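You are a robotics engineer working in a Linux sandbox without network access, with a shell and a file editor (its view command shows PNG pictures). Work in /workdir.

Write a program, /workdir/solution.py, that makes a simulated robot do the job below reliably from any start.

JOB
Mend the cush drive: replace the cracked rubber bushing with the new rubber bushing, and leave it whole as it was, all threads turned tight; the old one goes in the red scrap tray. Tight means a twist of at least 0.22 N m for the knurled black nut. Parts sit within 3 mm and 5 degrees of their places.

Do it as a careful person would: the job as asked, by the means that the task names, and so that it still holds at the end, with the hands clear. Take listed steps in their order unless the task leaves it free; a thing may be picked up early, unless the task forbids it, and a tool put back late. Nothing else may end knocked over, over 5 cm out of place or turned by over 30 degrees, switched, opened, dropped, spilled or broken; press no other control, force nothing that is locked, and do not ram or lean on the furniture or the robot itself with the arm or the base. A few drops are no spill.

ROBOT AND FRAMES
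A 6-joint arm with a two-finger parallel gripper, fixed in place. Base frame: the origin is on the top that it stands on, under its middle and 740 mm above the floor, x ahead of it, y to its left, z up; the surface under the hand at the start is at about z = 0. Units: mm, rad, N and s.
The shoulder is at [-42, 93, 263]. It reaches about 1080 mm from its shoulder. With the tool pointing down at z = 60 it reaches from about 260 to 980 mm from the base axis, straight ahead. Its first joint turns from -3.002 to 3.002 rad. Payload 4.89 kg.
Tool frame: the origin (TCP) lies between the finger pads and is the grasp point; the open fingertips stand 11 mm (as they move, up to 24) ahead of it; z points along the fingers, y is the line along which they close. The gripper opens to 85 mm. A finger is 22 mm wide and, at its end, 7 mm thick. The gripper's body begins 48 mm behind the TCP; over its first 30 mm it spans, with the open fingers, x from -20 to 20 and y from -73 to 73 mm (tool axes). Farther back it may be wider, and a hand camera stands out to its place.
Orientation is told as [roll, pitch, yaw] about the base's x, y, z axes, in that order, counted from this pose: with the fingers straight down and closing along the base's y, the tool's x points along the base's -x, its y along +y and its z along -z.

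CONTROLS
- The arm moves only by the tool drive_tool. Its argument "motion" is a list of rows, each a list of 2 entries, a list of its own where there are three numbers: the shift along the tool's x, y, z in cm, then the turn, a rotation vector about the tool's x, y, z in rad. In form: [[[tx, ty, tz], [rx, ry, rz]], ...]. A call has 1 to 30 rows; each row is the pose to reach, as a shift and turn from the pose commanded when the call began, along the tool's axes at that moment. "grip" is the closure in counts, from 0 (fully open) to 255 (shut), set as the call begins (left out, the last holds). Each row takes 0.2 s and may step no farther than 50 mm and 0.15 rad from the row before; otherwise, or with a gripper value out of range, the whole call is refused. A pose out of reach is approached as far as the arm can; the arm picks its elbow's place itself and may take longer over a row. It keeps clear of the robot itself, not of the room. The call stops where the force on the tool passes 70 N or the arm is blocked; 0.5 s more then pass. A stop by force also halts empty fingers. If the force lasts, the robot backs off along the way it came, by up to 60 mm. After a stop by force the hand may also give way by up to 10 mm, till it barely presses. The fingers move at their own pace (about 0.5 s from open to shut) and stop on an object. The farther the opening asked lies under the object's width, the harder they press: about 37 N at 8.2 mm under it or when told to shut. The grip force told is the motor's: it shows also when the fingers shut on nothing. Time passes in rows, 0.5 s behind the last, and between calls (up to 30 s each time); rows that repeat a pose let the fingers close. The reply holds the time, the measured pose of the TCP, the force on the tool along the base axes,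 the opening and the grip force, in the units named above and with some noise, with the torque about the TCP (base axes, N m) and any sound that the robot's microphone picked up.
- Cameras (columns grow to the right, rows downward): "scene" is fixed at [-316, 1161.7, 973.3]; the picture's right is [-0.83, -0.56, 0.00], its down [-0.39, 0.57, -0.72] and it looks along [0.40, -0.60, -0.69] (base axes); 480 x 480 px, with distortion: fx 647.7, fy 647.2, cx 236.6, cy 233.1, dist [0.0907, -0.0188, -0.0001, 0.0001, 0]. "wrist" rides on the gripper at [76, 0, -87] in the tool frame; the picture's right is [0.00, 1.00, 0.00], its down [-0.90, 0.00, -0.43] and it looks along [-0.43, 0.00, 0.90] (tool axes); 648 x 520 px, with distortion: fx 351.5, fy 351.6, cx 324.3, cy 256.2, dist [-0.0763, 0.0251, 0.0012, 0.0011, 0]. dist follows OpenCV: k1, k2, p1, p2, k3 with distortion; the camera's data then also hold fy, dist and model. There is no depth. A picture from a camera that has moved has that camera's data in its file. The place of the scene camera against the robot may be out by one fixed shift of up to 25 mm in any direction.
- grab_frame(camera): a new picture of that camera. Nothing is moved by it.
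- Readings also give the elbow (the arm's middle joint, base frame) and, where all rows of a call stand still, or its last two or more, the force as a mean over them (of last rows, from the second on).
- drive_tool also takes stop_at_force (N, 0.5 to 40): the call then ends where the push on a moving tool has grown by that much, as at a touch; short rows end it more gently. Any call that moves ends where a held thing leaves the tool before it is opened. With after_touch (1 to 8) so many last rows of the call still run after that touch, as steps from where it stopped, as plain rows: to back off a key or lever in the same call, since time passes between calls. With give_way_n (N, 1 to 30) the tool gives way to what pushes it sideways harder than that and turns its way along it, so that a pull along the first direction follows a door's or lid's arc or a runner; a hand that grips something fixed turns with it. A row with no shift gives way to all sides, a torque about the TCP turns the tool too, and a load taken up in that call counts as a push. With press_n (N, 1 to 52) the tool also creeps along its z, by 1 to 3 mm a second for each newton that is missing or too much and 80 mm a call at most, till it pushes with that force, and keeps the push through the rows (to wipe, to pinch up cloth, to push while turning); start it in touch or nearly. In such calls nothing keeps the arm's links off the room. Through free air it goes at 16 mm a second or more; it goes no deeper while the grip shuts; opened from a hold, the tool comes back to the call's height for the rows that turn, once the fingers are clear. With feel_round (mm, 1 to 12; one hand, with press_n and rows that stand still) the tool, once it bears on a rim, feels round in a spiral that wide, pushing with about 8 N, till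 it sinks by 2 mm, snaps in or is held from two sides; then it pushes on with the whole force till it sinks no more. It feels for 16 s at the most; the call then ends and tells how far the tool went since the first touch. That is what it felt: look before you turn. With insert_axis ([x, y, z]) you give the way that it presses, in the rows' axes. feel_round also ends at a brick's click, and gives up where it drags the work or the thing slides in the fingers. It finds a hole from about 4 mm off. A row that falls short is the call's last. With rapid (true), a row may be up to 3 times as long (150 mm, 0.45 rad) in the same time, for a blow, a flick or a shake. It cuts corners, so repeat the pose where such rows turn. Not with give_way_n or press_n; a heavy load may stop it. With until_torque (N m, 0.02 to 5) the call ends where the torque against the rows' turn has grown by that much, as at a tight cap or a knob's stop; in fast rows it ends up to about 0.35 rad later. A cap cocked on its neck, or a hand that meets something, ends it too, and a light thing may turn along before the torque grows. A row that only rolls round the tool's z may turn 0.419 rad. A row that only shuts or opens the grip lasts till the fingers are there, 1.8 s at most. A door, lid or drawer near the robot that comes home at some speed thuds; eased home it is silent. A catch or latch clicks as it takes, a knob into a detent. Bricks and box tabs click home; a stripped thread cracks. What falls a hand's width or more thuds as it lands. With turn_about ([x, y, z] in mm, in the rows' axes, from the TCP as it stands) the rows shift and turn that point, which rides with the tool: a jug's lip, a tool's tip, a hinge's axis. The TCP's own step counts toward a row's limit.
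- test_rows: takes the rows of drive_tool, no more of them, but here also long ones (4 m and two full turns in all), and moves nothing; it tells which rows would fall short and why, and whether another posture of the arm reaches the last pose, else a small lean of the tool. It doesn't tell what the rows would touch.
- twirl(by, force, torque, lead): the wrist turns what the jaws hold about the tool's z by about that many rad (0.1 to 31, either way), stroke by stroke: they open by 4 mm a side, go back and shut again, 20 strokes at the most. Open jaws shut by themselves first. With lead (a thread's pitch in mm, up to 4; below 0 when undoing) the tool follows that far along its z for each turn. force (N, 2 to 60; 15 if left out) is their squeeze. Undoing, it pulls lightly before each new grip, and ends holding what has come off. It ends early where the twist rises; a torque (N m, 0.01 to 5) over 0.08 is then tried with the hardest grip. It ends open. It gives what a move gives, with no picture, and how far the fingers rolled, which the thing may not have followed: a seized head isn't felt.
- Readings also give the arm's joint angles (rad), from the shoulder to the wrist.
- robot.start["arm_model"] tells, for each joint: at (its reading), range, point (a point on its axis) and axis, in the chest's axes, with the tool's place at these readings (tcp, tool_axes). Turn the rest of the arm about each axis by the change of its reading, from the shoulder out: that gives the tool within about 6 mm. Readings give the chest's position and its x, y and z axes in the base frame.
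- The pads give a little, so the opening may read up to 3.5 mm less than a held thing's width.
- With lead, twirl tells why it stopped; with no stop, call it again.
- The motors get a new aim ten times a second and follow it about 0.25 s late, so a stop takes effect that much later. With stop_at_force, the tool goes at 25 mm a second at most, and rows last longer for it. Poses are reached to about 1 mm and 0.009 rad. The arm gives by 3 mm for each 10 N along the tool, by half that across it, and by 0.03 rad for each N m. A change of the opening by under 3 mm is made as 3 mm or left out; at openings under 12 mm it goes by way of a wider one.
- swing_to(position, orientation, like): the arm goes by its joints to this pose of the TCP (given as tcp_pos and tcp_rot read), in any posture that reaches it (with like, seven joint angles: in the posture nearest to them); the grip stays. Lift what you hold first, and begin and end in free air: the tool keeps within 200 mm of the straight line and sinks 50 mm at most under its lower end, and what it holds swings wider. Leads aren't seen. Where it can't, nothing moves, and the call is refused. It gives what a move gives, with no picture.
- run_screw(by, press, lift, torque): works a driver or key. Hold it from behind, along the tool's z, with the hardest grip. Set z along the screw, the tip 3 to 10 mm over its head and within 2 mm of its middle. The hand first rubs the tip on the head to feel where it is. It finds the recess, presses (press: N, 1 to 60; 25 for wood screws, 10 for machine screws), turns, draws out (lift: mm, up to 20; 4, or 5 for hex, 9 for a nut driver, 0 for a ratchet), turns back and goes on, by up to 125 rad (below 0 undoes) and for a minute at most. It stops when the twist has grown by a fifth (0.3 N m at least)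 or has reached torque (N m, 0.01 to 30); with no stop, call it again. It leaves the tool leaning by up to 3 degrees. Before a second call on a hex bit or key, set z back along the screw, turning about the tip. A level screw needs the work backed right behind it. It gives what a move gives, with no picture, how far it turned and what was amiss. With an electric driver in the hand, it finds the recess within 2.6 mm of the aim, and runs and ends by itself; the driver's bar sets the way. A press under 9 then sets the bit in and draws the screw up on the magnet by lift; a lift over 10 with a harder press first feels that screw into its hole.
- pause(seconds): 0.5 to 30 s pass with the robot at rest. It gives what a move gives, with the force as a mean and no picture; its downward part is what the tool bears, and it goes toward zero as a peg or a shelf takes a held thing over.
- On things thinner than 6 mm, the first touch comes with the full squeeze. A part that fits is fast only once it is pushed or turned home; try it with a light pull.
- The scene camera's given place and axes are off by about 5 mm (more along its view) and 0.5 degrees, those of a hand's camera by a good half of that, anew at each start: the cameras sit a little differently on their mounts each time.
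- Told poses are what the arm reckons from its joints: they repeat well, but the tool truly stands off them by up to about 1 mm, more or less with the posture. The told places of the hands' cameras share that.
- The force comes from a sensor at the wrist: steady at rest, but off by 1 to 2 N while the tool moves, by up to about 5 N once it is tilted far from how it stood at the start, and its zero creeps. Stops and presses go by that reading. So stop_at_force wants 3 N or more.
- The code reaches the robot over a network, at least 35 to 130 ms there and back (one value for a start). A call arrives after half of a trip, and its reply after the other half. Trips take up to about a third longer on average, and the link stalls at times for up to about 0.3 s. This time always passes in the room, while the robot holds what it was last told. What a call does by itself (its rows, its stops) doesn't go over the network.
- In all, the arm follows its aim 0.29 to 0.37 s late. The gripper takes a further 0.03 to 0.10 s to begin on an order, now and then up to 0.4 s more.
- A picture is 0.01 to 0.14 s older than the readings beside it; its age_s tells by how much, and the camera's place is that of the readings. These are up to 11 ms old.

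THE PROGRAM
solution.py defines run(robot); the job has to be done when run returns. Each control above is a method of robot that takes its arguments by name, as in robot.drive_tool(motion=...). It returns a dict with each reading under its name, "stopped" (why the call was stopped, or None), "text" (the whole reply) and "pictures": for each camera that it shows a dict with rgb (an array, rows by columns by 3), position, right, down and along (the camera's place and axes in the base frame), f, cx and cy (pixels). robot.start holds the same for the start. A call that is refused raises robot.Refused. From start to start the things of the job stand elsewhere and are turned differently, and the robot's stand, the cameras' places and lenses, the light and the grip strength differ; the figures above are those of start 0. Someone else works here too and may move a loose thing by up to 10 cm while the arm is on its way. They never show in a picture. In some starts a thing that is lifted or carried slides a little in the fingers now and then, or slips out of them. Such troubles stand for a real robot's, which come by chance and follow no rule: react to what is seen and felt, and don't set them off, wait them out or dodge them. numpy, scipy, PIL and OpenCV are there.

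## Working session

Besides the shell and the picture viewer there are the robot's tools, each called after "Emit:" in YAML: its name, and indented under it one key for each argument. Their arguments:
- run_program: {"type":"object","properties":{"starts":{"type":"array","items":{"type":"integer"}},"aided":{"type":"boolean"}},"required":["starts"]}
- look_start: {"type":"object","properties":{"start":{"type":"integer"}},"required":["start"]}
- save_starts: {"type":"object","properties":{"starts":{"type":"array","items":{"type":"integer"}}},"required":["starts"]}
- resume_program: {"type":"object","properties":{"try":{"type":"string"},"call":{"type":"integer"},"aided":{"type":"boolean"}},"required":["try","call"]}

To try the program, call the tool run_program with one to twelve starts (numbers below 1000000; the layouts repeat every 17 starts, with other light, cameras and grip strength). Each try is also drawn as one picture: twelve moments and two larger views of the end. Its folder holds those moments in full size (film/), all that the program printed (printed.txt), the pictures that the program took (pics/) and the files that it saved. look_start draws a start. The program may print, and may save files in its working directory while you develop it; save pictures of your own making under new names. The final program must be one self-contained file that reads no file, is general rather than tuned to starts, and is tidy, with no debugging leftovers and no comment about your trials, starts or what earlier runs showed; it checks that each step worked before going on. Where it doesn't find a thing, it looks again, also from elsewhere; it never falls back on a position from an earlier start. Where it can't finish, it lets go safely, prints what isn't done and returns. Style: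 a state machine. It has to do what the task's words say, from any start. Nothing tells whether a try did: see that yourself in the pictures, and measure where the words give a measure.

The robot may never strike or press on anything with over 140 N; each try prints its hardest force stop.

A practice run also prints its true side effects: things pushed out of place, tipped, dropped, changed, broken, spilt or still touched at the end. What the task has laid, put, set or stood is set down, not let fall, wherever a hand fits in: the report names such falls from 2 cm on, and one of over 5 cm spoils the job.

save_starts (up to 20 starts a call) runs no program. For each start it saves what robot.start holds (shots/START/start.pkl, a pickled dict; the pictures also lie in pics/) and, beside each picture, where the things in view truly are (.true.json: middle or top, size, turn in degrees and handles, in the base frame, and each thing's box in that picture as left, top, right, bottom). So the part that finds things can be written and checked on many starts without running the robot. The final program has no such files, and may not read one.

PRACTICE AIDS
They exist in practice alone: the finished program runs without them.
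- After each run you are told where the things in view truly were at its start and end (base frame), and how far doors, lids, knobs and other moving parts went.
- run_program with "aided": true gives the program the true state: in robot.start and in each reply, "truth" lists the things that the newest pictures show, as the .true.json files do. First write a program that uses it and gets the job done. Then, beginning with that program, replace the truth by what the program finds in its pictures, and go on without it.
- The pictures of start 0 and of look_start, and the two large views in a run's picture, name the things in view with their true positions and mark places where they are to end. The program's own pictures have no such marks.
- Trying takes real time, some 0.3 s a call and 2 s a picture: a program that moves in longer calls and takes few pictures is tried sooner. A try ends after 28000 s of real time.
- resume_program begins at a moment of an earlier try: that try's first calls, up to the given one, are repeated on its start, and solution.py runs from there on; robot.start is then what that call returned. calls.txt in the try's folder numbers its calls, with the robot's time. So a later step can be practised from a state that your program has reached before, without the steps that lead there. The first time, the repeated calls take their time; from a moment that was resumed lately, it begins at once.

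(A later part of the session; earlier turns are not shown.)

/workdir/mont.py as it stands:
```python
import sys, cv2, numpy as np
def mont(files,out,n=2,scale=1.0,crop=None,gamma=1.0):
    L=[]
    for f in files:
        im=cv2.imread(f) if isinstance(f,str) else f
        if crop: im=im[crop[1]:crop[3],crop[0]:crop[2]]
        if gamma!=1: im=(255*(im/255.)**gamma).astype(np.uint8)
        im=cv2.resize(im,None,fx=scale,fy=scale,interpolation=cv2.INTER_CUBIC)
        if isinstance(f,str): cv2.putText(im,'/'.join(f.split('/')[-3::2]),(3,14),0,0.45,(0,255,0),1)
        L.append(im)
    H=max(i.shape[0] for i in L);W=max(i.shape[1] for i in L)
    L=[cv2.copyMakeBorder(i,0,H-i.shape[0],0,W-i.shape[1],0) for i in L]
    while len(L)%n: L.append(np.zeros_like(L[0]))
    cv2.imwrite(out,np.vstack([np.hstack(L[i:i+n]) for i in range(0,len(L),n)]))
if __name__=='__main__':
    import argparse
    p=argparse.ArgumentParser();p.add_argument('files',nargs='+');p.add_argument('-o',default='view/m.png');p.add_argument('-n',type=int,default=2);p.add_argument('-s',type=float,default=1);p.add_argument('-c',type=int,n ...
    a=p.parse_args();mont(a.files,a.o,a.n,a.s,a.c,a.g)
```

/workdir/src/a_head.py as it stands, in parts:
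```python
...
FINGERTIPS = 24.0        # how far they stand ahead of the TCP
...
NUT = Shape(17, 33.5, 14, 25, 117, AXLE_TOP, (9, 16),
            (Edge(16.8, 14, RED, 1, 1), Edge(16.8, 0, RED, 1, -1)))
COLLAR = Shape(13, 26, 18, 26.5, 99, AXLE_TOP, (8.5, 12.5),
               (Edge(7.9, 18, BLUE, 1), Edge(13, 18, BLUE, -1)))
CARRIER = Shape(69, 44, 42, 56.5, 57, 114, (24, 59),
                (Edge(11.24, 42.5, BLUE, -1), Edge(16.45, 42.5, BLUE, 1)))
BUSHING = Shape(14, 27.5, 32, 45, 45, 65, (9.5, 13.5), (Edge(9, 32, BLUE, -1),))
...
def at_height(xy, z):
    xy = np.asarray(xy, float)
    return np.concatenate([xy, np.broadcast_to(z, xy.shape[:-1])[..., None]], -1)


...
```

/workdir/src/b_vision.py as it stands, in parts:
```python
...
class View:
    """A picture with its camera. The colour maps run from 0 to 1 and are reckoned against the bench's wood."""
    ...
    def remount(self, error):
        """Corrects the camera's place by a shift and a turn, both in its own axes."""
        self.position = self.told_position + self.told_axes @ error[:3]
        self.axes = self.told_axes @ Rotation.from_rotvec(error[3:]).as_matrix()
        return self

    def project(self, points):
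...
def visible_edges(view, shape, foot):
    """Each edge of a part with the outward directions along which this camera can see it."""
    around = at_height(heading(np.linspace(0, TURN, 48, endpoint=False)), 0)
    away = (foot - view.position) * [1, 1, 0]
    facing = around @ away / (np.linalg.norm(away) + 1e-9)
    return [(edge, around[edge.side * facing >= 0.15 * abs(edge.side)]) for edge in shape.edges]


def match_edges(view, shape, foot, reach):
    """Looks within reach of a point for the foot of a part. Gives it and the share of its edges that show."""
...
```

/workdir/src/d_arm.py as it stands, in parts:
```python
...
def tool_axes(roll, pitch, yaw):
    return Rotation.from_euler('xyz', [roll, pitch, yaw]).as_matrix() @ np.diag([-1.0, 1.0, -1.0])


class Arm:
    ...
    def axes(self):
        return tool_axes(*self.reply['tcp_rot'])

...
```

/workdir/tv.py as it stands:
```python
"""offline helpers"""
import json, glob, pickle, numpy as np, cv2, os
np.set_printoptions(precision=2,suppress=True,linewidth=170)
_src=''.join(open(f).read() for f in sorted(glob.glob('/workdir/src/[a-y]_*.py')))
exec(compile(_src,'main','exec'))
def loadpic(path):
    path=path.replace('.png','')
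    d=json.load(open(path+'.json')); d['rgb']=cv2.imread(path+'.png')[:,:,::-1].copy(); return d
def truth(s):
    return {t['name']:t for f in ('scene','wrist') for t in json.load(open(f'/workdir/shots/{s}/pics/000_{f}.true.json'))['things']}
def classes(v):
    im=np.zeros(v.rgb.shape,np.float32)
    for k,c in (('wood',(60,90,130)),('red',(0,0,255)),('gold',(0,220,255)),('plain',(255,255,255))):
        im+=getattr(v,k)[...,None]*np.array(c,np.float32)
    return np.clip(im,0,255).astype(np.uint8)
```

```bash
cd /workdir && cut -c1-170 runs/016_start5/printed.txt | sed -n '12,26p;44,196p'; ls runs/016_start5 | head -50 | tr '\n' ' '
```

```text
  10 PIC ([600.0, -145.0, 124.0], 0.0, 0)
  11 t14.9 7r  p[595.6,-145.6,214.7] r[0.004,0.0,-0.51] q-0.0 F[0.1,-0.2,0.3] T0.01 w85.2  
  12 PIC ([600.0, -145.0, 124.0], 0.0, 0)
  13 t17.2 7r  p[595.6,-145.7,214.6] r[0.002,0.0,-2.609] q2.1 F[-0.2,0.2,0.1] T0.02 w85.2  
  14 PIC ([600.0, -145.0, 124.0], 0.0, 0)
== SURVEY nut (after call 14)
axle [600.02, -145.08] yaw 0.06 cam [-0.5  1.4 -2.6] [-9.5  2.4  0.6] tray [ 811.5 -160.1] new [ 461.8 -138.9] spot [380.  -33.1]
== UNSCREW nut (after call 14)
  15 t24.2 2r {'grip': 119} p[595.7,-145.7,214.6] r[0.002,0.0,-2.607] q2.1 F[-0.15,0.08,0.28] T0.02 w45.2  
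  16 t25.3 2r  p[595.7,-145.8,214.6] r[0.002,0.0,2.974] q2.8 F[-0.3,-0.3,0.4] T0.0 w45.2  
  17 t26.4 2r  p[599.9,-145.0,183.5] r[0.002,0.0,2.978] q2.8 F[-0.2,0.3,0.4] T0.01 w45.2  
  18 t27.7 2r  p[599.2,-144.9,161.4] r[0.002,0.0,2.978] q2.8 F[0.1,0.1,0.4] T0.02 w45.2  
  19 t29.2 1r {'stop_at_force': 7} p[599.7,-145.2,141.5] r[0.002,0.0,2.978] q2.8 F[0.3,0.0,0.1] T0.02 w45.2  
  20 t31.1 2r {'grip': 255} p[599.7,-144.9,141.6] r[0.0,0.0,2.978] q2.8 F[0.02,0.07,0.43] T0.01 w33.7  
  21 t34.6 14r  p[600.2,-144.7,143.1] r[0.0,-0.004,2.292] q-2.8 F[-0.1,0.0,0.4] T-0.02 w33.7  
  39 t87.4 14r  p[600.2,-145.0,151.0] r[0.0,0.0,2.292] q-2.8 F[0.0,-0.1,-0.7] T0.01 w32.8  
  40 t88.8 3r  p[600.3,-145.0,151.0] r[0.0,0.0,2.289] q-2.8 F[0.1,0.17,-0.65] T0.02 w32.8  
  41 t90.2 4r  p[600.2,-144.7,152.6] r[0.0,0.0,2.289] q-2.8 F[0.07,-0.07,-0.72] T0.0 w32.8  
  42 t91.2 1r  p[600.4,-144.7,150.4] r[0.0,0.0,2.289] q-2.8 F[0.3,0.2,-0.5] T0.0 w32.8  
  43 t92.4 1r {'stop_at_force': 12} p[599.8,-144.7,164.4] r[0.0,0.0,2.289] q-2.8 F[-0.1,-0.3,-0.7] T0.0 w32.8  
== PARK nut (after call 43)
  44 t93.8 3r  p[599.6,-144.6,239.4] r[0.0,0.0,2.289] q-2.8 F[-0.3,-0.4,-0.6] T0.0 w32.8  
  45 t95.5 5r  p[447.5,-229.2,238.9] r[-0.002,0.0,2.071] q-2.9 F[0.2,0.2,-0.4] T0.0 w32.8  
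  46 PIC ([448.0, -229.0, 222.0], 73.0, 0)
  47 t98.0 8r  p[447.9,-228.1,69.1] r[-0.004,0.0,1.679] q-2.5 F[0.2,-0.2,0.0] T0.02 w32.8  
  48 t101.2 7r {'stop_at_force': 4} p[447.5,-228.6,24.2] r[-0.004,0.0,1.679] q-2.5 F[0.3,0.1,0.9] T0.02 w32.8 TOUCH 
  49 t102.5 2r {'grip': 119} p[447.5,-228.5,24.2] r[-0.004,0.0,1.679] q-2.5 F[0.22,-0.11,0.64] T0.02 w44.9  
  50 t104.2 5r  p[447.6,-228.2,184.2] r[-0.004,0.002,1.679] q-2.5 F[0.2,0.2,0.2] T0.0 w44.9  
== TAKE_OUT collar (after call 50)
  51 t105.5 2r {'grip': 141} p[447.6,-228.2,184.1] r[-0.004,0.0,1.679] q-2.5 F[0.2,0.06,-0.23] T-0.01 w38.1  
  52 t107.2 5r  p[600.2,-145.0,183.8] r[-0.002,0.0,1.681] q-2.2 F[-1.0,0.1,0.7] T0.0 w38.1  
  53 t108.4 2r  p[599.7,-145.0,146.6] r[-0.004,0.0,1.679] q-2.2 F[-0.3,-0.6,0.2] T0.0 w38.1  
  54 t109.9 1r {'stop_at_force': 7} p[599.9,-145.1,126.0] r[-0.002,0.0,1.679] q-2.2 F[0.2,-0.1,0.6] T0.02 w38.1  
  55 t111.2 2r {'grip': 255} p[599.9,-145.1,126.2] r[-0.004,0.0,1.679] q-2.2 F[0.07,0.0,1.09] T0.02 w25.7  
  56 t113.5 1r {'stop_at_force': 40} p[599.7,-145.1,165.4] r[-0.004,0.0,1.679] q-2.2 F[-0.2,-0.2,-0.7] T-0.01 w25.7  
== PARK collar (after call 56)
  57 t114.9 3r  p[600.0,-145.2,240.2] r[-0.002,0.0,1.679] q-2.2 F[-0.2,-0.3,-0.4] T0.0 w25.7  
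  58 t116.6 5r  p[599.5,-297.6,239.5] r[-0.002,0.0,1.679] q-2.4 F[-0.2,0.4,0.1] T0.01 w25.7  
  59 PIC ([599.0, -298.0, 221.0], 0.0, 0)
  60 t118.5 5r  p[599.5,-297.3,72.1] r[-0.004,0.0,1.679] q-2.4 F[-0.1,0.2,0.2] T0.02 w25.7  
  61 t121.8 7r {'stop_at_force': 4} p[599.5,-297.0,27.1] r[-0.004,0.0,1.679] q-2.4 F[-0.1,-0.1,0.4] T0.0 w25.7 TOUCH 
  62 t123.1 2r {'grip': 141} p[599.5,-297.0,27.0] r[-0.004,0.0,1.681] q-2.4 F[-0.1,-0.02,0.4] T0.0 w37.6  
  63 t124.8 5r  p[599.1,-296.6,183.9] r[-0.004,0.0,1.681] q-2.4 F[-0.3,-0.1,-0.2] T-0.01 w37.6  
== TAKE_OUT sprocket carrier (after call 63)
  64 t126.1 3r  p[599.9,-297.3,240.2] r[-0.004,0.0,1.681] q-2.4 F[0.2,0.1,-0.3] T-0.01 w37.6  
  65 t128.6 9r  p[380.3,-32.5,240.6] r[0.007,0.0,1.681] q-2.2 F[0.2,-0.1,0.3] T0.0 w37.6  
  66 PIC ([600.0, -145.0, 78.0], 0.0, 0)
  67 t130.1 2r {'grip': 87} p[380.5,-32.7,240.6] r[0.009,0.0,1.681] q-2.2 F[0.28,-0.15,0.36] T0.01 w55.6  
  68 t132.2 7r  p[599.7,-145.2,183.8] r[0.002,0.002,1.571] q-2.1 F[-0.4,-0.1,0.1] T0.0 w55.6  
  69 t133.5 3r  p[600.6,-144.9,129.2] r[0.0,0.004,1.571] q-2.1 F[-0.3,0.7,0.9] T0.0 w55.6  
  70 t134.8 1r {'stop_at_force': 7} p[600.4,-144.9,113.7] r[0.0,0.002,1.571] q-2.1 F[-0.2,0.3,0.3] T0.01 w55.6  
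  71 t136.2 2r {'grip': 255} p[600.2,-144.9,113.8] r[0.002,0.002,1.571] q-2.1 F[-0.24,0.13,0.46] T0.01 w44.0  
  72 t139.3 2r {'stop_at_force': 40} p[600.2,-145.1,174.1] r[0.002,0.004,1.571] q-2.1 F[-0.3,-0.2,-5.2] T-0.01 w44.0  
== PARK sprocket carrier (after call 72)
  73 t140.4 2r  p[600.5,-145.4,217.2] r[0.002,0.002,1.571] q-2.1 F[0.3,-0.2,-5.1] T0.0 w44.0  
  74 t143.3 11r  p[379.8,-32.5,102.4] r[0.0,-0.001,1.571] q-2.1 F[0.3,0.3,-3.9] T0.02 w44.0  
  75 t146.7 7r {'stop_at_force': 4} p[380.0,-32.5,56.7] r[0.0,-0.001,1.571] q-2.1 F[-1.9,0.6,1.3] T0.03 w44.0 TOUCH 
  76 t148.0 2r {'grip': 87} p[379.9,-32.4,56.7] r[0.002,-0.001,1.571] q-2.1 F[-0.17,-0.14,0.21] T0.01 w56.8  
  77 t149.5 4r  p[380.5,-32.4,184.3] r[0.0,-0.001,1.571] q-2.1 F[-0.7,0.1,-0.5] T-0.01 w56.8  
== FIND_CRACKED cracked bushing (after call 77)
  78 t150.8 3r  p[380.6,-32.8,240.0] r[0.002,-0.001,1.571] q-2.1 F[-0.4,-0.4,-0.4] T0.0 w56.8  
  79 t152.9 7r  p[600.9,-145.6,239.3] r[0.002,-0.003,1.571] q-2.1 F[-0.1,0.1,0.7] T0.01 w56.8  
  80 PIC ([630.0, -175.0, 61.0], 0.0, 0)
== TAKE_OUT cracked bushing (after call 80)
  81 t154.4 2r {'grip': 143} p[600.7,-145.5,239.4] r[0.002,-0.001,1.571] q-2.1 F[-0.16,0.0,0.44] T0.0 w37.6  
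  82 t155.5 2r  p[600.7,-145.5,239.3] r[0.002,-0.003,2.356] q-2.9 F[0.0,-0.1,0.2] T-0.01 w37.6  
  83 t156.8 3r  p[630.2,-175.7,183.6] r[0.002,-0.003,2.353] q-2.9 F[-0.6,0.0,0.6] T0.01 w37.6  
  84 t158.1 3r  p[630.0,-175.6,106.7] r[0.002,-0.003,2.353] q-2.9 F[-0.2,0.3,0.6] T0.0 w37.6  
  85 t159.5 1r {'stop_at_force': 7} p[630.0,-175.6,90.0] r[0.002,-0.003,2.353] q-2.9 F[-0.3,0.3,0.3] T0.01 w37.6  
  86 t160.8 2r {'grip': 255} p[630.0,-175.6,90.1] r[0.002,-0.003,2.353] q-2.9 F[-0.12,0.07,0.68] T0.03 w26.9  
  87 t162.4 1r {'stop_at_force': 40} p[629.8,-175.3,113.1] r[0.002,-0.003,2.353] q-2.9 F[-0.4,-0.4,-0.7] T-0.01 w26.9  
== SCRAP cracked bushing (after call 87)
  88 t164.2 5r  p[629.9,-175.2,260.2] r[0.002,-0.003,2.353] q-2.9 F[0.1,-0.1,-0.7] T0.0 w26.9  
  89 t165.9 5r  p[811.8,-160.5,259.9] r[-0.002,0.002,2.353] q-2.7 F[-0.5,0.1,-0.1] T0.01 w26.9  
  90 PIC ([811.0, -160.0, 231.0], 0.0, 1)
  91 t167.8 5r  p[808.6,-158.8,93.7] r[0.0,0.002,2.353] q-2.7 F[-0.1,-0.1,0.4] T0.01 w26.9  
  92 t171.0 7r {'stop_at_force': 4} p[808.6,-158.9,49.2] r[0.0,0.002,2.353] q-2.7 F[0.1,0.4,0.9] T0.0 w26.9 TOUCH 
  93 t172.3 2r {'grip': 137} p[808.6,-158.9,49.1] r[0.0,0.002,2.353] q-2.7 F[0.08,0.15,0.84] T0.0 w39.3  
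  94 t173.8 4r  p[808.6,-158.7,184.1] r[0.0,0.002,2.353] q-2.7 F[0.3,0.3,-0.3] T0.0 w39.3  
== PICK_UP new bushing (after call 94)
  95 t174.9 2r {'grip': 131} p[808.6,-158.7,183.9] r[0.0,0.002,2.353] q-2.7 F[-0.09,0.09,-0.18] T0.0 w42.3  
  96 t176.6 5r  p[808.6,-158.8,183.8] r[-0.003,0.002,0.387] q-0.8 F[-0.3,-0.2,-0.1] T-0.02 w42.3  
  97 t179.7 12r  p[461.3,-138.9,116.9] r[-0.002,0.002,0.382] q-1.0 F[0.2,0.1,0.4] T0.01 w42.3  
  98 PIC ([463.0, -139.0, 16.0], -42.0, 0)
  99 t181.8 3r  p[462.5,-137.8,61.8] r[-0.002,0.002,0.391] q-1.0 F[0.1,0.0,0.2] T0.0 w42.3  
  100 t183.4 1r {'stop_at_force': 7} p[462.9,-137.9,45.5] r[-0.002,0.002,0.391] q-1.0 F[0.1,0.1,0.4] T0.0 w42.3  
  101 t184.7 2r {'grip': 255} p[462.8,-137.9,45.7] r[-0.002,0.0,0.392] q-1.0 F[-0.33,0.39,2.25] T0.02 w28.1  
== FIT new bushing (after call 101)
  102 t186.4 5r  p[462.7,-138.2,205.8] r[-0.002,0.002,0.391] q-1.0 F[0.2,0.2,-0.7] T0.0 w28.1  
  103 t188.2 5r  p[462.8,-138.1,205.7] r[0.0,0.002,2.255] q-2.9 F[0.2,0.1,-0.7] T0.01 w28.1  
  104 t190.5 8r  p[630.3,-174.6,126.4] r[0.0,0.0,2.351] q-2.9 F[-0.1,-0.3,0.2] T0.01 w28.1  
  105 PIC ([630.0, -175.0, 97.0], 70.0, 0)
  106 t191.8 2r  p[631.0,-175.4,116.8] r[0.0,0.0,2.351] q-2.9 F[-0.1,0.0,0.4] T0.01 w28.1  
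  107 t193.1 7r {'stop_at_force': 6} p[631.5,-175.4,109.4] r[0.0,-0.001,2.351] q-2.9 F[-0.9,0.6,1.2] T0.0 w27.5 TOUCH 
  108 t198.7 3r {'press_n': 12,'feel_round': 4} p[627.5,-171.9,101.8] r[-0.002,-0.007,2.347] q-2.9 F[-1.35,1.71,8.59] T-0.03 w27.5 stopped in row 3: it sank and bears aga
  109 t199.7 7r {'stop_at_force': 6} p[627.6,-171.9,101.7] r[-0.002,-0.007,2.347] q-2.9 F[0.7,-0.5,1.5] T-0.03 w27.5 TOUCH 
  110 t205.3 3r {'press_n': 12,'feel_round': 4} p[630.4,-175.4,89.3] r[0.009,0.002,2.356] q-2.9 F[-0.73,-0.49,7.04] T0.02 w27.5 stopped in row 3: it sank and bears again,
  111 t206.8 3r {'stop_at_force': 6} p[630.4,-175.4,89.3] r[0.009,0.002,2.356] q-2.9 F[0.1,0.4,1.2] T0.01 w27.5 TOUCH 
  112 t208.1 2r {'grip': 143} p[630.4,-175.4,89.3] r[0.009,0.002,2.356] q-2.9 F[-0.06,0.45,0.52] T0.01 w37.6  
  113 t209.7 4r  p[630.9,-174.4,208.8] r[0.009,0.003,2.356] q-2.9 F[0.7,0.0,0.1] T-0.01 w37.6  
  114 PIC ([630.0, -175.0, 61.0], 64.0, 0)
seat check [-0.1 -0.3]
== PICK_UP sprocket carrier (after call 114)
  115 t211.2 2r {'grip': 81} p[630.9,-174.4,208.8] r[0.009,0.002,2.356] q-2.9 F[0.35,0.12,0.07] T-0.01 w58.8  
  116 t212.3 2r  p[630.7,-174.4,208.6] r[0.005,0.009,1.569] q-2.1 F[0.0,0.1,0.1] T0.01 w58.8  
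  117 t215.0 10r  p[379.4,-32.5,176.5] r[0.0,0.004,1.571] q-2.1 F[0.4,-0.2,0.4] T0.03 w58.8  
  118 PIC ([380.0, -32.0, 21.0], 0.0, 0)
  119 t216.7 4r  p[379.9,-32.6,71.6] r[0.0,0.004,1.571] q-2.1 F[0.5,0.4,0.5] T0.01 w58.8  
  120 t218.1 1r {'stop_at_force': 7} p[379.8,-32.3,56.8] r[0.0,0.004,1.571] q-2.1 F[0.2,0.1,0.8] T0.01 w58.8  
  121 t219.3 2r {'grip': 255} p[379.6,-32.2,56.8] r[0.0,0.004,1.571] q-2.1 F[0.03,0.14,1.49] T0.0 w44.0  
== FIT sprocket carrier (after call 121)
  122 t221.1 5r  p[379.5,-32.5,216.9] r[0.0,-0.002,1.571] q-2.1 F[-0.3,0.0,-5.5] T0.02 w44.0  
  123 t223.6 9r  p[600.0,-145.0,186.5] r[0.0,-0.002,1.571] q-2.1 F[0.5,0.4,-4.8] T0.01 w44.0  
  124 PIC ([600.0, -145.0, 151.0], 0.0, 0)
  125 t224.8 2r  p[600.2,-146.4,176.6] r[0.0,0.0,1.571] q-2.1 F[0.0,0.2,-3.7] T0.01 w44.0  
  126 t229.1 8r {'stop_at_force': 10} p[600.2,-145.4,113.7] r[0.0,0.0,1.571] q-2.1 F[-0.1,0.8,-1.8] T0.03 w44.0 TOUCH 
  127 t230.4 2r {'grip': 87} p[600.2,-145.4,113.7] r[0.0,0.0,1.571] q-2.1 F[0.02,0.58,0.11] T0.01 w56.8  
  128 t231.7 3r  p[600.4,-146.2,209.3] r[0.0,0.0,1.571] q-2.1 F[0.4,0.1,-0.2] T0.0 w56.8  
  129 PIC ([600.0, -145.0, 78.0], 0.0, 0)
seat check [-0.3 -0.4]
== PICK_UP collar (after call 129)
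  130 t233.3 2r {'grip': 135} p[600.5,-146.3,209.2] r[0.0,0.0,1.571] q-2.1 F[0.09,0.17,-0.02] T0.0 w39.6  
  131 t235.8 9r  p[599.4,-296.6,103.0] r[0.0,0.0,1.178] q-1.9 F[0.4,0.5,0.9] T0.02 w39.6  
  132 PIC ([599.0, -297.0, 9.0], 0.0, 0)
  133 t237.4 3r  p[599.6,-296.8,47.4] r[0.0,0.0,1.18] q-1.9 F[0.2,0.1,0.3] T0.0 w39.6  
  134 t239.0 1r {'stop_at_force': 7} p[599.9,-296.6,26.9] r[0.0,0.0,1.18] q-1.9 F[-0.3,0.2,0.6] T0.0 w39.6  
  135 t240.3 2r {'grip': 255} p[599.9,-296.6,26.9] r[0.0,0.0,1.18] q-1.9 F[0.16,0.11,0.59] T0.0 w25.7  
== FIT collar (after call 135)
  136 t242.0 5r  p[599.2,-296.9,187.1] r[0.0,0.0,1.18] q-1.9 F[-0.2,-0.1,-0.5] T0.0 w25.7  
  137 t244.2 7r  p[600.5,-145.0,179.0] r[-0.002,0.0,1.18] q-1.7 F[0.1,0.1,-0.3] T0.01 w25.7  
  138 PIC ([600.0, -145.0, 161.0], 0.0, 0)
  139 t245.4 2r  p[600.1,-144.8,168.6] r[0.0,0.0,1.18] q-1.7 F[-0.2,0.0,-0.5] T0.02 w25.7  
  140 t248.7 7r {'stop_at_force': 6} p[600.2,-144.7,125.7] r[0.0,0.0,1.18] q-1.7 F[0.1,0.3,1.1] T0.0 w25.7 TOUCH 
  141 t250.0 2r {'grip': 141} p[600.2,-144.7,125.6] r[0.0,0.0,1.18] q-1.7 F[0.12,0.31,0.73] T0.0 w37.6  
  142 t251.3 3r  p[600.0,-144.6,209.1] r[0.0,0.0,1.18] q-1.7 F[0.4,0.2,-0.5] T-0.02 w37.6  
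  143 PIC ([600.0, -145.0, 108.0], 0.0, 0)
seat check None
== PICK_UP nut (after call 143)
  144 t252.8 2r {'grip': 113} p[600.0,-144.6,209.0] r[0.0,0.0,1.18] q-1.7 F[0.33,0.22,-0.3] T-0.02 w47.6  
  145 t255.3 9r  p[447.4,-228.6,98.2] r[0.002,-0.002,0.787] q-1.6 F[0.1,0.3,0.9] T0.01 w47.6  
  146 PIC ([448.0, -229.0, 7.0], 51.0, 0)
== SEARCH nut (after call 146)
  147 t257.6 5r  p[447.3,-228.4,250.5] r[0.002,-0.002,0.787] q-1.6 F[0.1,0.2,0.1] T0.0 w47.6  
  148 t259.7 7r  p[447.5,-228.6,250.0] r[0.0,-0.001,-1.316] q0.5 F[0.0,0.2,0.0] T0.01 w47.6  
  149 PIC ([448.0, -229.0, 7.0], 51.0, 0)
== PICK_UP nut (after call 149)
  150 t261.9 2r {'grip': 113} p[447.6,-228.7,250.1] r[0.0,-0.002,-1.314] q0.5 F[0.16,0.3,0.07] T0.01 w47.6  
  151 t263.8 5r  p[447.7,-228.9,98.8] r[0.0,-0.002,-1.176] q0.3 F[-0.3,0.6,0.3] T0.02 w47.6  
  152 PIC ([448.0, -229.0, 7.0], 51.0, 0)
  153 t266.1 3r  p[447.6,-229.1,43.7] r[0.0,-0.002,-1.178] q0.3 F[-0.3,0.2,0.9] T0.01 w47.6  
  154 t267.5 1r {'stop_at_force': 7} p[447.6,-229.0,25.7] r[0.0,-0.002,-1.178] q0.3 F[0.1,0.4,0.7] T0.03 w47.6  
  155 t269.4 2r {'grip': 255} p[447.5,-229.0,25.8] r[0.0,-0.002,-1.178] q0.3 F[-0.06,0.44,0.84] T0.01 w34.0  
== FIT nut (after call 155)
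  156 t271.2 5r  p[447.9,-229.0,186.0] r[0.0,-0.002,-1.178] q0.3 F[0.0,0.3,-0.7] T-0.01 w34.0  
  157 t273.5 8r  p[448.1,-229.2,186.4] r[0.004,-0.004,2.069] q-2.9 F[0.0,0.1,-0.7] T0.0 w34.0  
  158 t275.6 7r  p[600.4,-145.4,178.1] r[0.002,-0.003,2.292] q-2.8 F[0.3,0.4,-0.4] T0.01 w34.0  
  159 PIC ([600.0, -145.0, 160.0], -110.0, 0)
  160 t276.9 2r  p[601.7,-146.1,167.8] r[0.002,-0.003,2.292] q-2.8 F[-0.1,0.1,0.3] T0.01 w34.0  
  161 t278.8 7r {'stop_at_force': 6} p[601.0,-145.9,155.7] r[0.002,-0.003,2.292] q-2.8 F[0.1,0.4,-0.2] T-0.01 w34.0 TOUCH 
== SCREW_ON nut (after call 161)
  162 t282.7 14r {'press_n': 5} p[600.4,-145.2,150.1] r[-0.007,0.0,2.972] q2.8 F[-6.6,5.0,4.7] T0.05 w34.0  
  163 t283.6 1r  p[600.4,-145.2,150.1] r[-0.007,0.0,2.972] q2.8 F[-5.1,4.2,0.1] T0.05 w34.0  
  164 t284.9 3r  p[600.4,-145.2,150.1] r[-0.007,0.0,2.972] q2.8 F[-5.06,4.3,-0.18] T0.05 w34.0  
  165 t286.4 4r  p[600.4,-145.2,150.1] r[-0.007,0.0,2.972] q2.8 F[-3.72,3.59,-5.03] T0.04 w34.0  
  166 t287.4 1r  p[600.4,-145.2,150.1] r[-0.007,0.0,2.972] q2.8 F[-5.1,4.2,-0.2] T0.04 w34.0  
  167 t291.7 15r {'grip': 119} p[601.6,-146.2,150.5] r[0.0,-0.003,2.304] q-2.8 F[0.1,0.6,0.2] T0.01 w44.9  
  168 t293.0 2r {'grip': 255} p[601.6,-146.5,150.8] r[0.002,-0.003,2.298] q-2.8 F[-0.2,0.3,0.66] T-0.01 w33.7  
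  169 t297.7 14r {'until_torque': 0.12} p[600.6,-144.8,149.5] r[-0.004,0.0,2.974] q2.8 F[-2.6,5.8,1.5] T0.04 w32.8  
calls.txt film film.png log.jsonl pics printed.txt solution.py state_0.txt state_101.txt state_114.txt state_121.txt state_129.txt state_135.txt state_14.txt state_143.txt state_146.txt state_149.txt state_155.txt state_161.txt state_187.txt state_190.txt state_3.txt state_43.txt state_50.txt state_56.txt state_63.txt state_72.txt state_77.txt state_80.txt state_87.txt state_94.txt 
```

```bash
cd /workdir && cat >> tv.py <<'E'
from mont import mont
SH={'nut':NUT,'collar':COLLAR,'sprocket carrier':CARRIER,'cracked bushing':BUSHING,'new bushing':BUSHING,'':NUT}
NAMES = {'nut': 'knurled black nut', 'collar': 'axle collar', 'sprocket carrier': 'gold sprocket carrier','cracked bushing': 'cracked rubber bushing', 'new bushing': 'new rubber bushing','':'knurled black nut'}
def runlog(r):
    d=glob.glob(f'/workdir/runs/{r}*')[0] if not os.path.isdir(r) else r
    L=[json.loads(l) for l in open(d+'/log.jsonl')]
    for l in L: l['dir']=d; l['T']={t['name']:t for t in l['truth']}
    return {l['n']:l for l in L}
def getview(l,err=None):
    pic=loadpic(f"{l['dir']}/pics/{l['n']:03d}_{l['cam']}")
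    tcp=np.array(l['tcp']); v=View(pic,tcp+View(pic).axes@np.array(l['off']))
    v.last_row=v.project(tcp+tool_axes(*l['rot'])@[13,0,FINGERTIPS])[1]
    return v.remount(np.array(l['err'] if err is None else err))
def over(v,shape,feet,half=55,s=4,g=.7):
    c=v.project(feet[0]+[0,0,shape.height/2 if shape is not CARRIER else 42]).round().astype(int); im=cv2.copyMakeBorder(v.rgb[...,::-1],200,200,200,200,0)
    im=im[c[1]+200-half:c[1]+200+half,c[0]+200-half:c[0]+200+half]; im=cv2.resize((255*(im/255.)**g).astype(np.uint8),None,fx=s,fy=s,interpolation=cv2.INTER_CUBIC)
    for foot,col in zip(feet,((0,255,0),(0,0,255),(255,0,0))):
        for e,o in visible_edges(v,shape,foot):
            for u in (v.project(foot+e.radius*o+[0,0,e.height])-c+half+.5)*s-.5: cv2.circle(im,(int(round(u[0])),int(round(u[1]))),1,col,-1)
    return im
E
cat > /tmp/t4.py <<'E'
import sys; sys.path.insert(0,'/workdir')
from tv import *
L=runlog('016'); I=[]
for n in (105,124,138,159,46,59,98,132,146,152,143,192):
    l=L[n]; v=getview(l); sh=SH[l['part']]; tcp=np.array(l['tcp'])
    if l['state'] in('FIT','PARK') and n!=143: f=tcp-[0,0,l['hang']]
    elif n in(143,192): f=at_height(l['axle'],sh.seat)
    else: f=at_height(tcp[:2],0)
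    q,share=match_edges(v,sh,f,9); print(n,l['part'],((q-f)@tool_axes(*l['rot']))[:2],round(share,2),q,l['hang'])
    I.append(over(v,sh,[f,q]))
mont(I,'view/a.png',4)
E
python3 /tmp/t4.py
```

```text
Traceback (most recent call last):
  File "/tmp/t4.py", line 5, in <module>
    l=L[n]; v=getview(l); sh=SH[l['part']]; tcp=np.array(l['tcp'])
              ~~~~~~~^^^
  File "/workdir/tv.py", line 25, in getview
    pic=loadpic(f"{l['dir']}/pics/{l['n']:03d}_{l['cam']}")
  File "/workdir/tv.py", line 8, in loadpic
    d=json.load(open(path+'.json')); d['rgb']=cv2.imread(path+'.png')[:,:,::-1].copy(); return d
                ~~~~^^^^^^^^^^^^^^
FileNotFoundError: [Errno 2] No such file or directory: '/workdir/runs/016_start5/pics/105_wrist.json'
```

View /workdir/view/a.png

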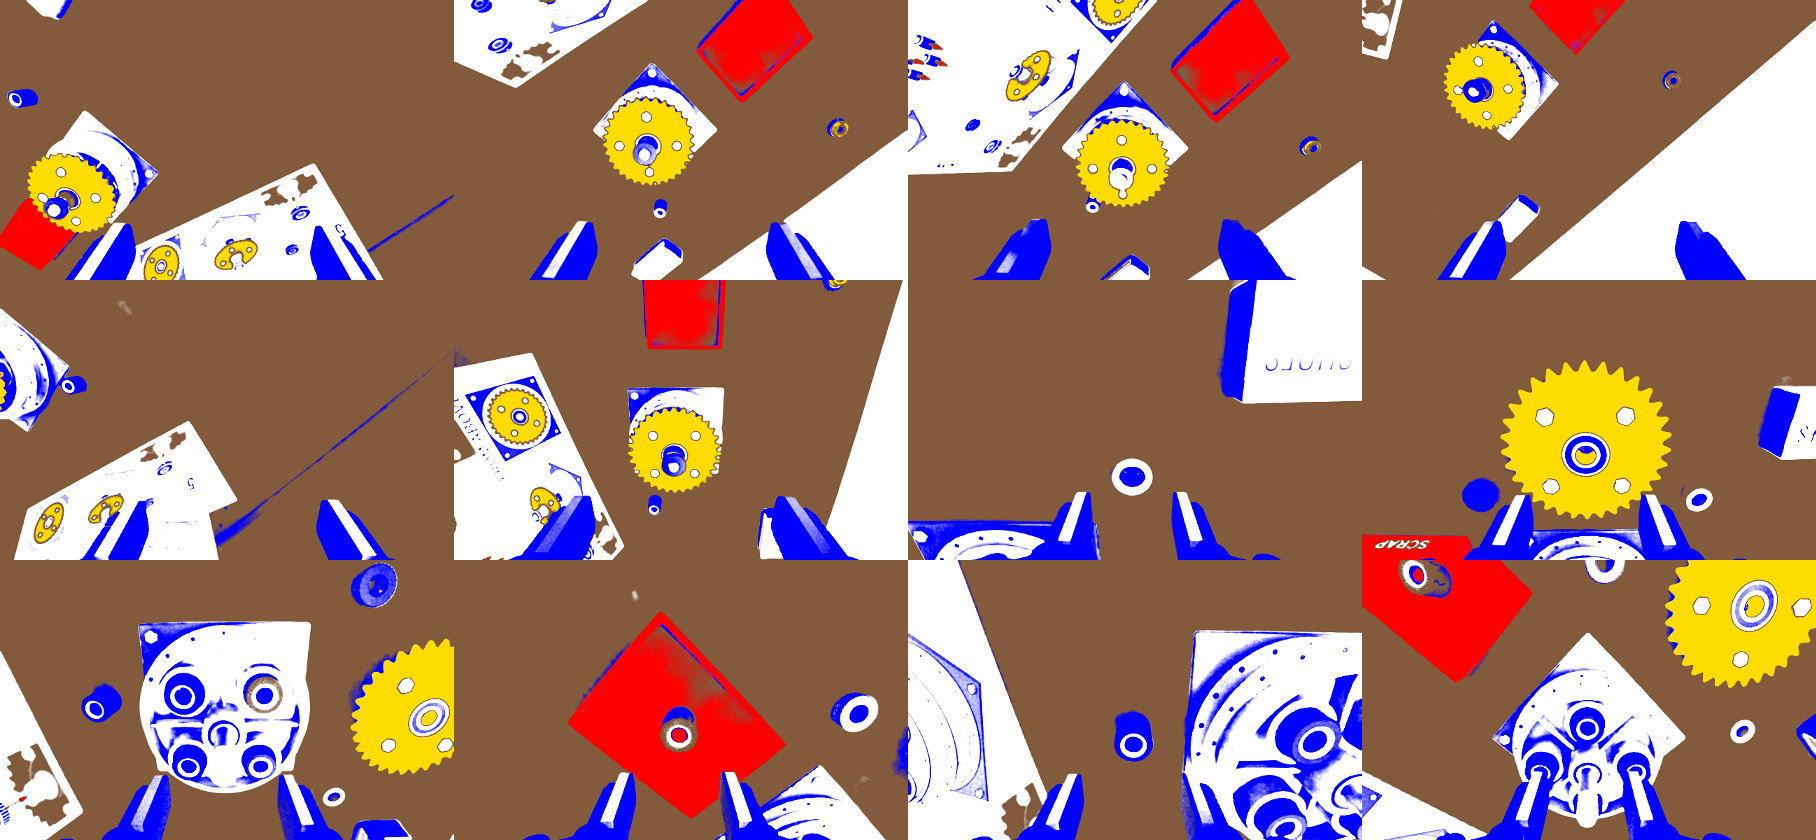

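```bash
cd /workdir && ls runs/016_start5/pics | tr '\n' ' '; grep -c PIC runs/016_start5/printed.txt; grep grab runs/016_start5/calls.txt | tr '\n' ';'; du -sh runs/016_start5; df -h /workdir | tail -1
```

```text
000_scene.json 000_scene.png 000_wrist.json 000_wrist.png 003_wrist.json 003_wrist.png 007_wrist.json 007_wrist.png 009_wrist.json 009_wrist.png 012_wrist.json 012_wrist.png 014_wrist.json 014_wrist.png 016_wrist.json 016_wrist.png 060_wrist.json 060_wrist.png 076_wrist.json 076_wrist.png 085_wrist.json 085_wrist.png 101_wrist.json 101_wrist.png 113_wrist.json 113_wrist.png 122_wrist.json 122_wrist.png 130_wrist.json 130_wrist.png 141_wrist.json 141_wrist.png 145_wrist.json 145_wrist.png 152_wrist.json 152_wrist.png 158_wrist.json 158_wrist.png 161_wrist.json 161_wrist.png 168_wrist.json 168_wrist.png 173_wrist.json 173_wrist.png 177_wrist.json 177_wrist.png 180_wrist.json 180_wrist.png 183_wrist.json 183_wrist.png 191_wrist.json 191_wrist.png 229_wrist.json 229_wrist.png 30
3 4.3 s grab_frame;6 7.5 s grab_frame;8 10.8 s grab_frame;10 12.8 s grab_frame;12 15.0 s grab_frame;14 17.4 s grab_frame;46 95.6 s grab_frame;59 116.7 s grab_frame;66 128.7 s grab_frame;80 153.1 s grab_frame;90 166.0 s grab_frame;98 179.9 s grab_frame;105 190.6 s grab_frame;114 209.8 s grab_frame;118 215.1 s grab_frame;124 223.7 s grab_frame;129 231.9 s grab_frame;132 235.9 s grab_frame;138 244.3 s grab_frame;143 251.4 s grab_frame;146 255.4 s grab_frame;149 259.9 s grab_frame;152 263.9 s grab_frame;159 275.7 s grab_frame;192 360.9 s grab_frame;17M	runs/016_start5
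/dev/vda        252G  1.7G   80G   3% /
```

```bash
cd /workdir && python3 - <<'E'
s=open('tv.py').read()
s=s.replace("    for l in L: l['dir']=d;","    F=[f for f in sorted(glob.glob(d+'/pics/*.png')) if not os.path.basename(f).startswith('000')][-len(L):]\n    for l,f in zip(L,F): l['file']=f\n    for l in L: l['dir']=d;")
s=s.replace("""loadpic(f"{l['dir']}/pics/{l['n']:03d}_{l['cam']}")""","loadpic(l['file'])")
open('tv.py','w').write(s)
E
python3 /tmp/t4.py
```

```text
105 new bushing [-0.9   0.02] 0.94 [ 629.65 -173.97   80.7 ] 45.7
124 sprocket carrier [-0.92  0.02] 1.0 [ 599.98 -144.08  129.7 ] 56.8
138 collar [ 0.1  -0.04] 0.52 [ 600.49 -145.11  152.1 ] 26.9
159 nut [-1.66  0.07] 0.64 [ 599.25 -144.2   152.3 ] 25.8
46 nut [-0.91  0.02] 0.6 [ 447.05 -228.41  214.3 ] 24.599999999999994
59 collar [-0.16  0.01] 0.46 [ 599.48 -297.45  212.3 ] 27.200000000000003
98 new bushing [-1.7  -0.32] 0.88 [ 463.   -138.56    0.  ] 45.099999999999994
132 collar [0.64 0.13] 0.98 [ 599.03 -297.14    0.  ] 56.8
146 nut [-1.12 -0.48] 0.55 [ 448.53 -228.15    0.  ] 26.9
152 nut [-0.22 -0.01] 0.71 [ 447.78 -229.11    0.  ] 26.9
143 collar [ 0.43 -0.14] 0.44 [ 599.99 -145.52   99.  ] 26.9
192  [-4.9   0.21] 0.4 [ 598.61 -140.38  117.  ] 25.8
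```

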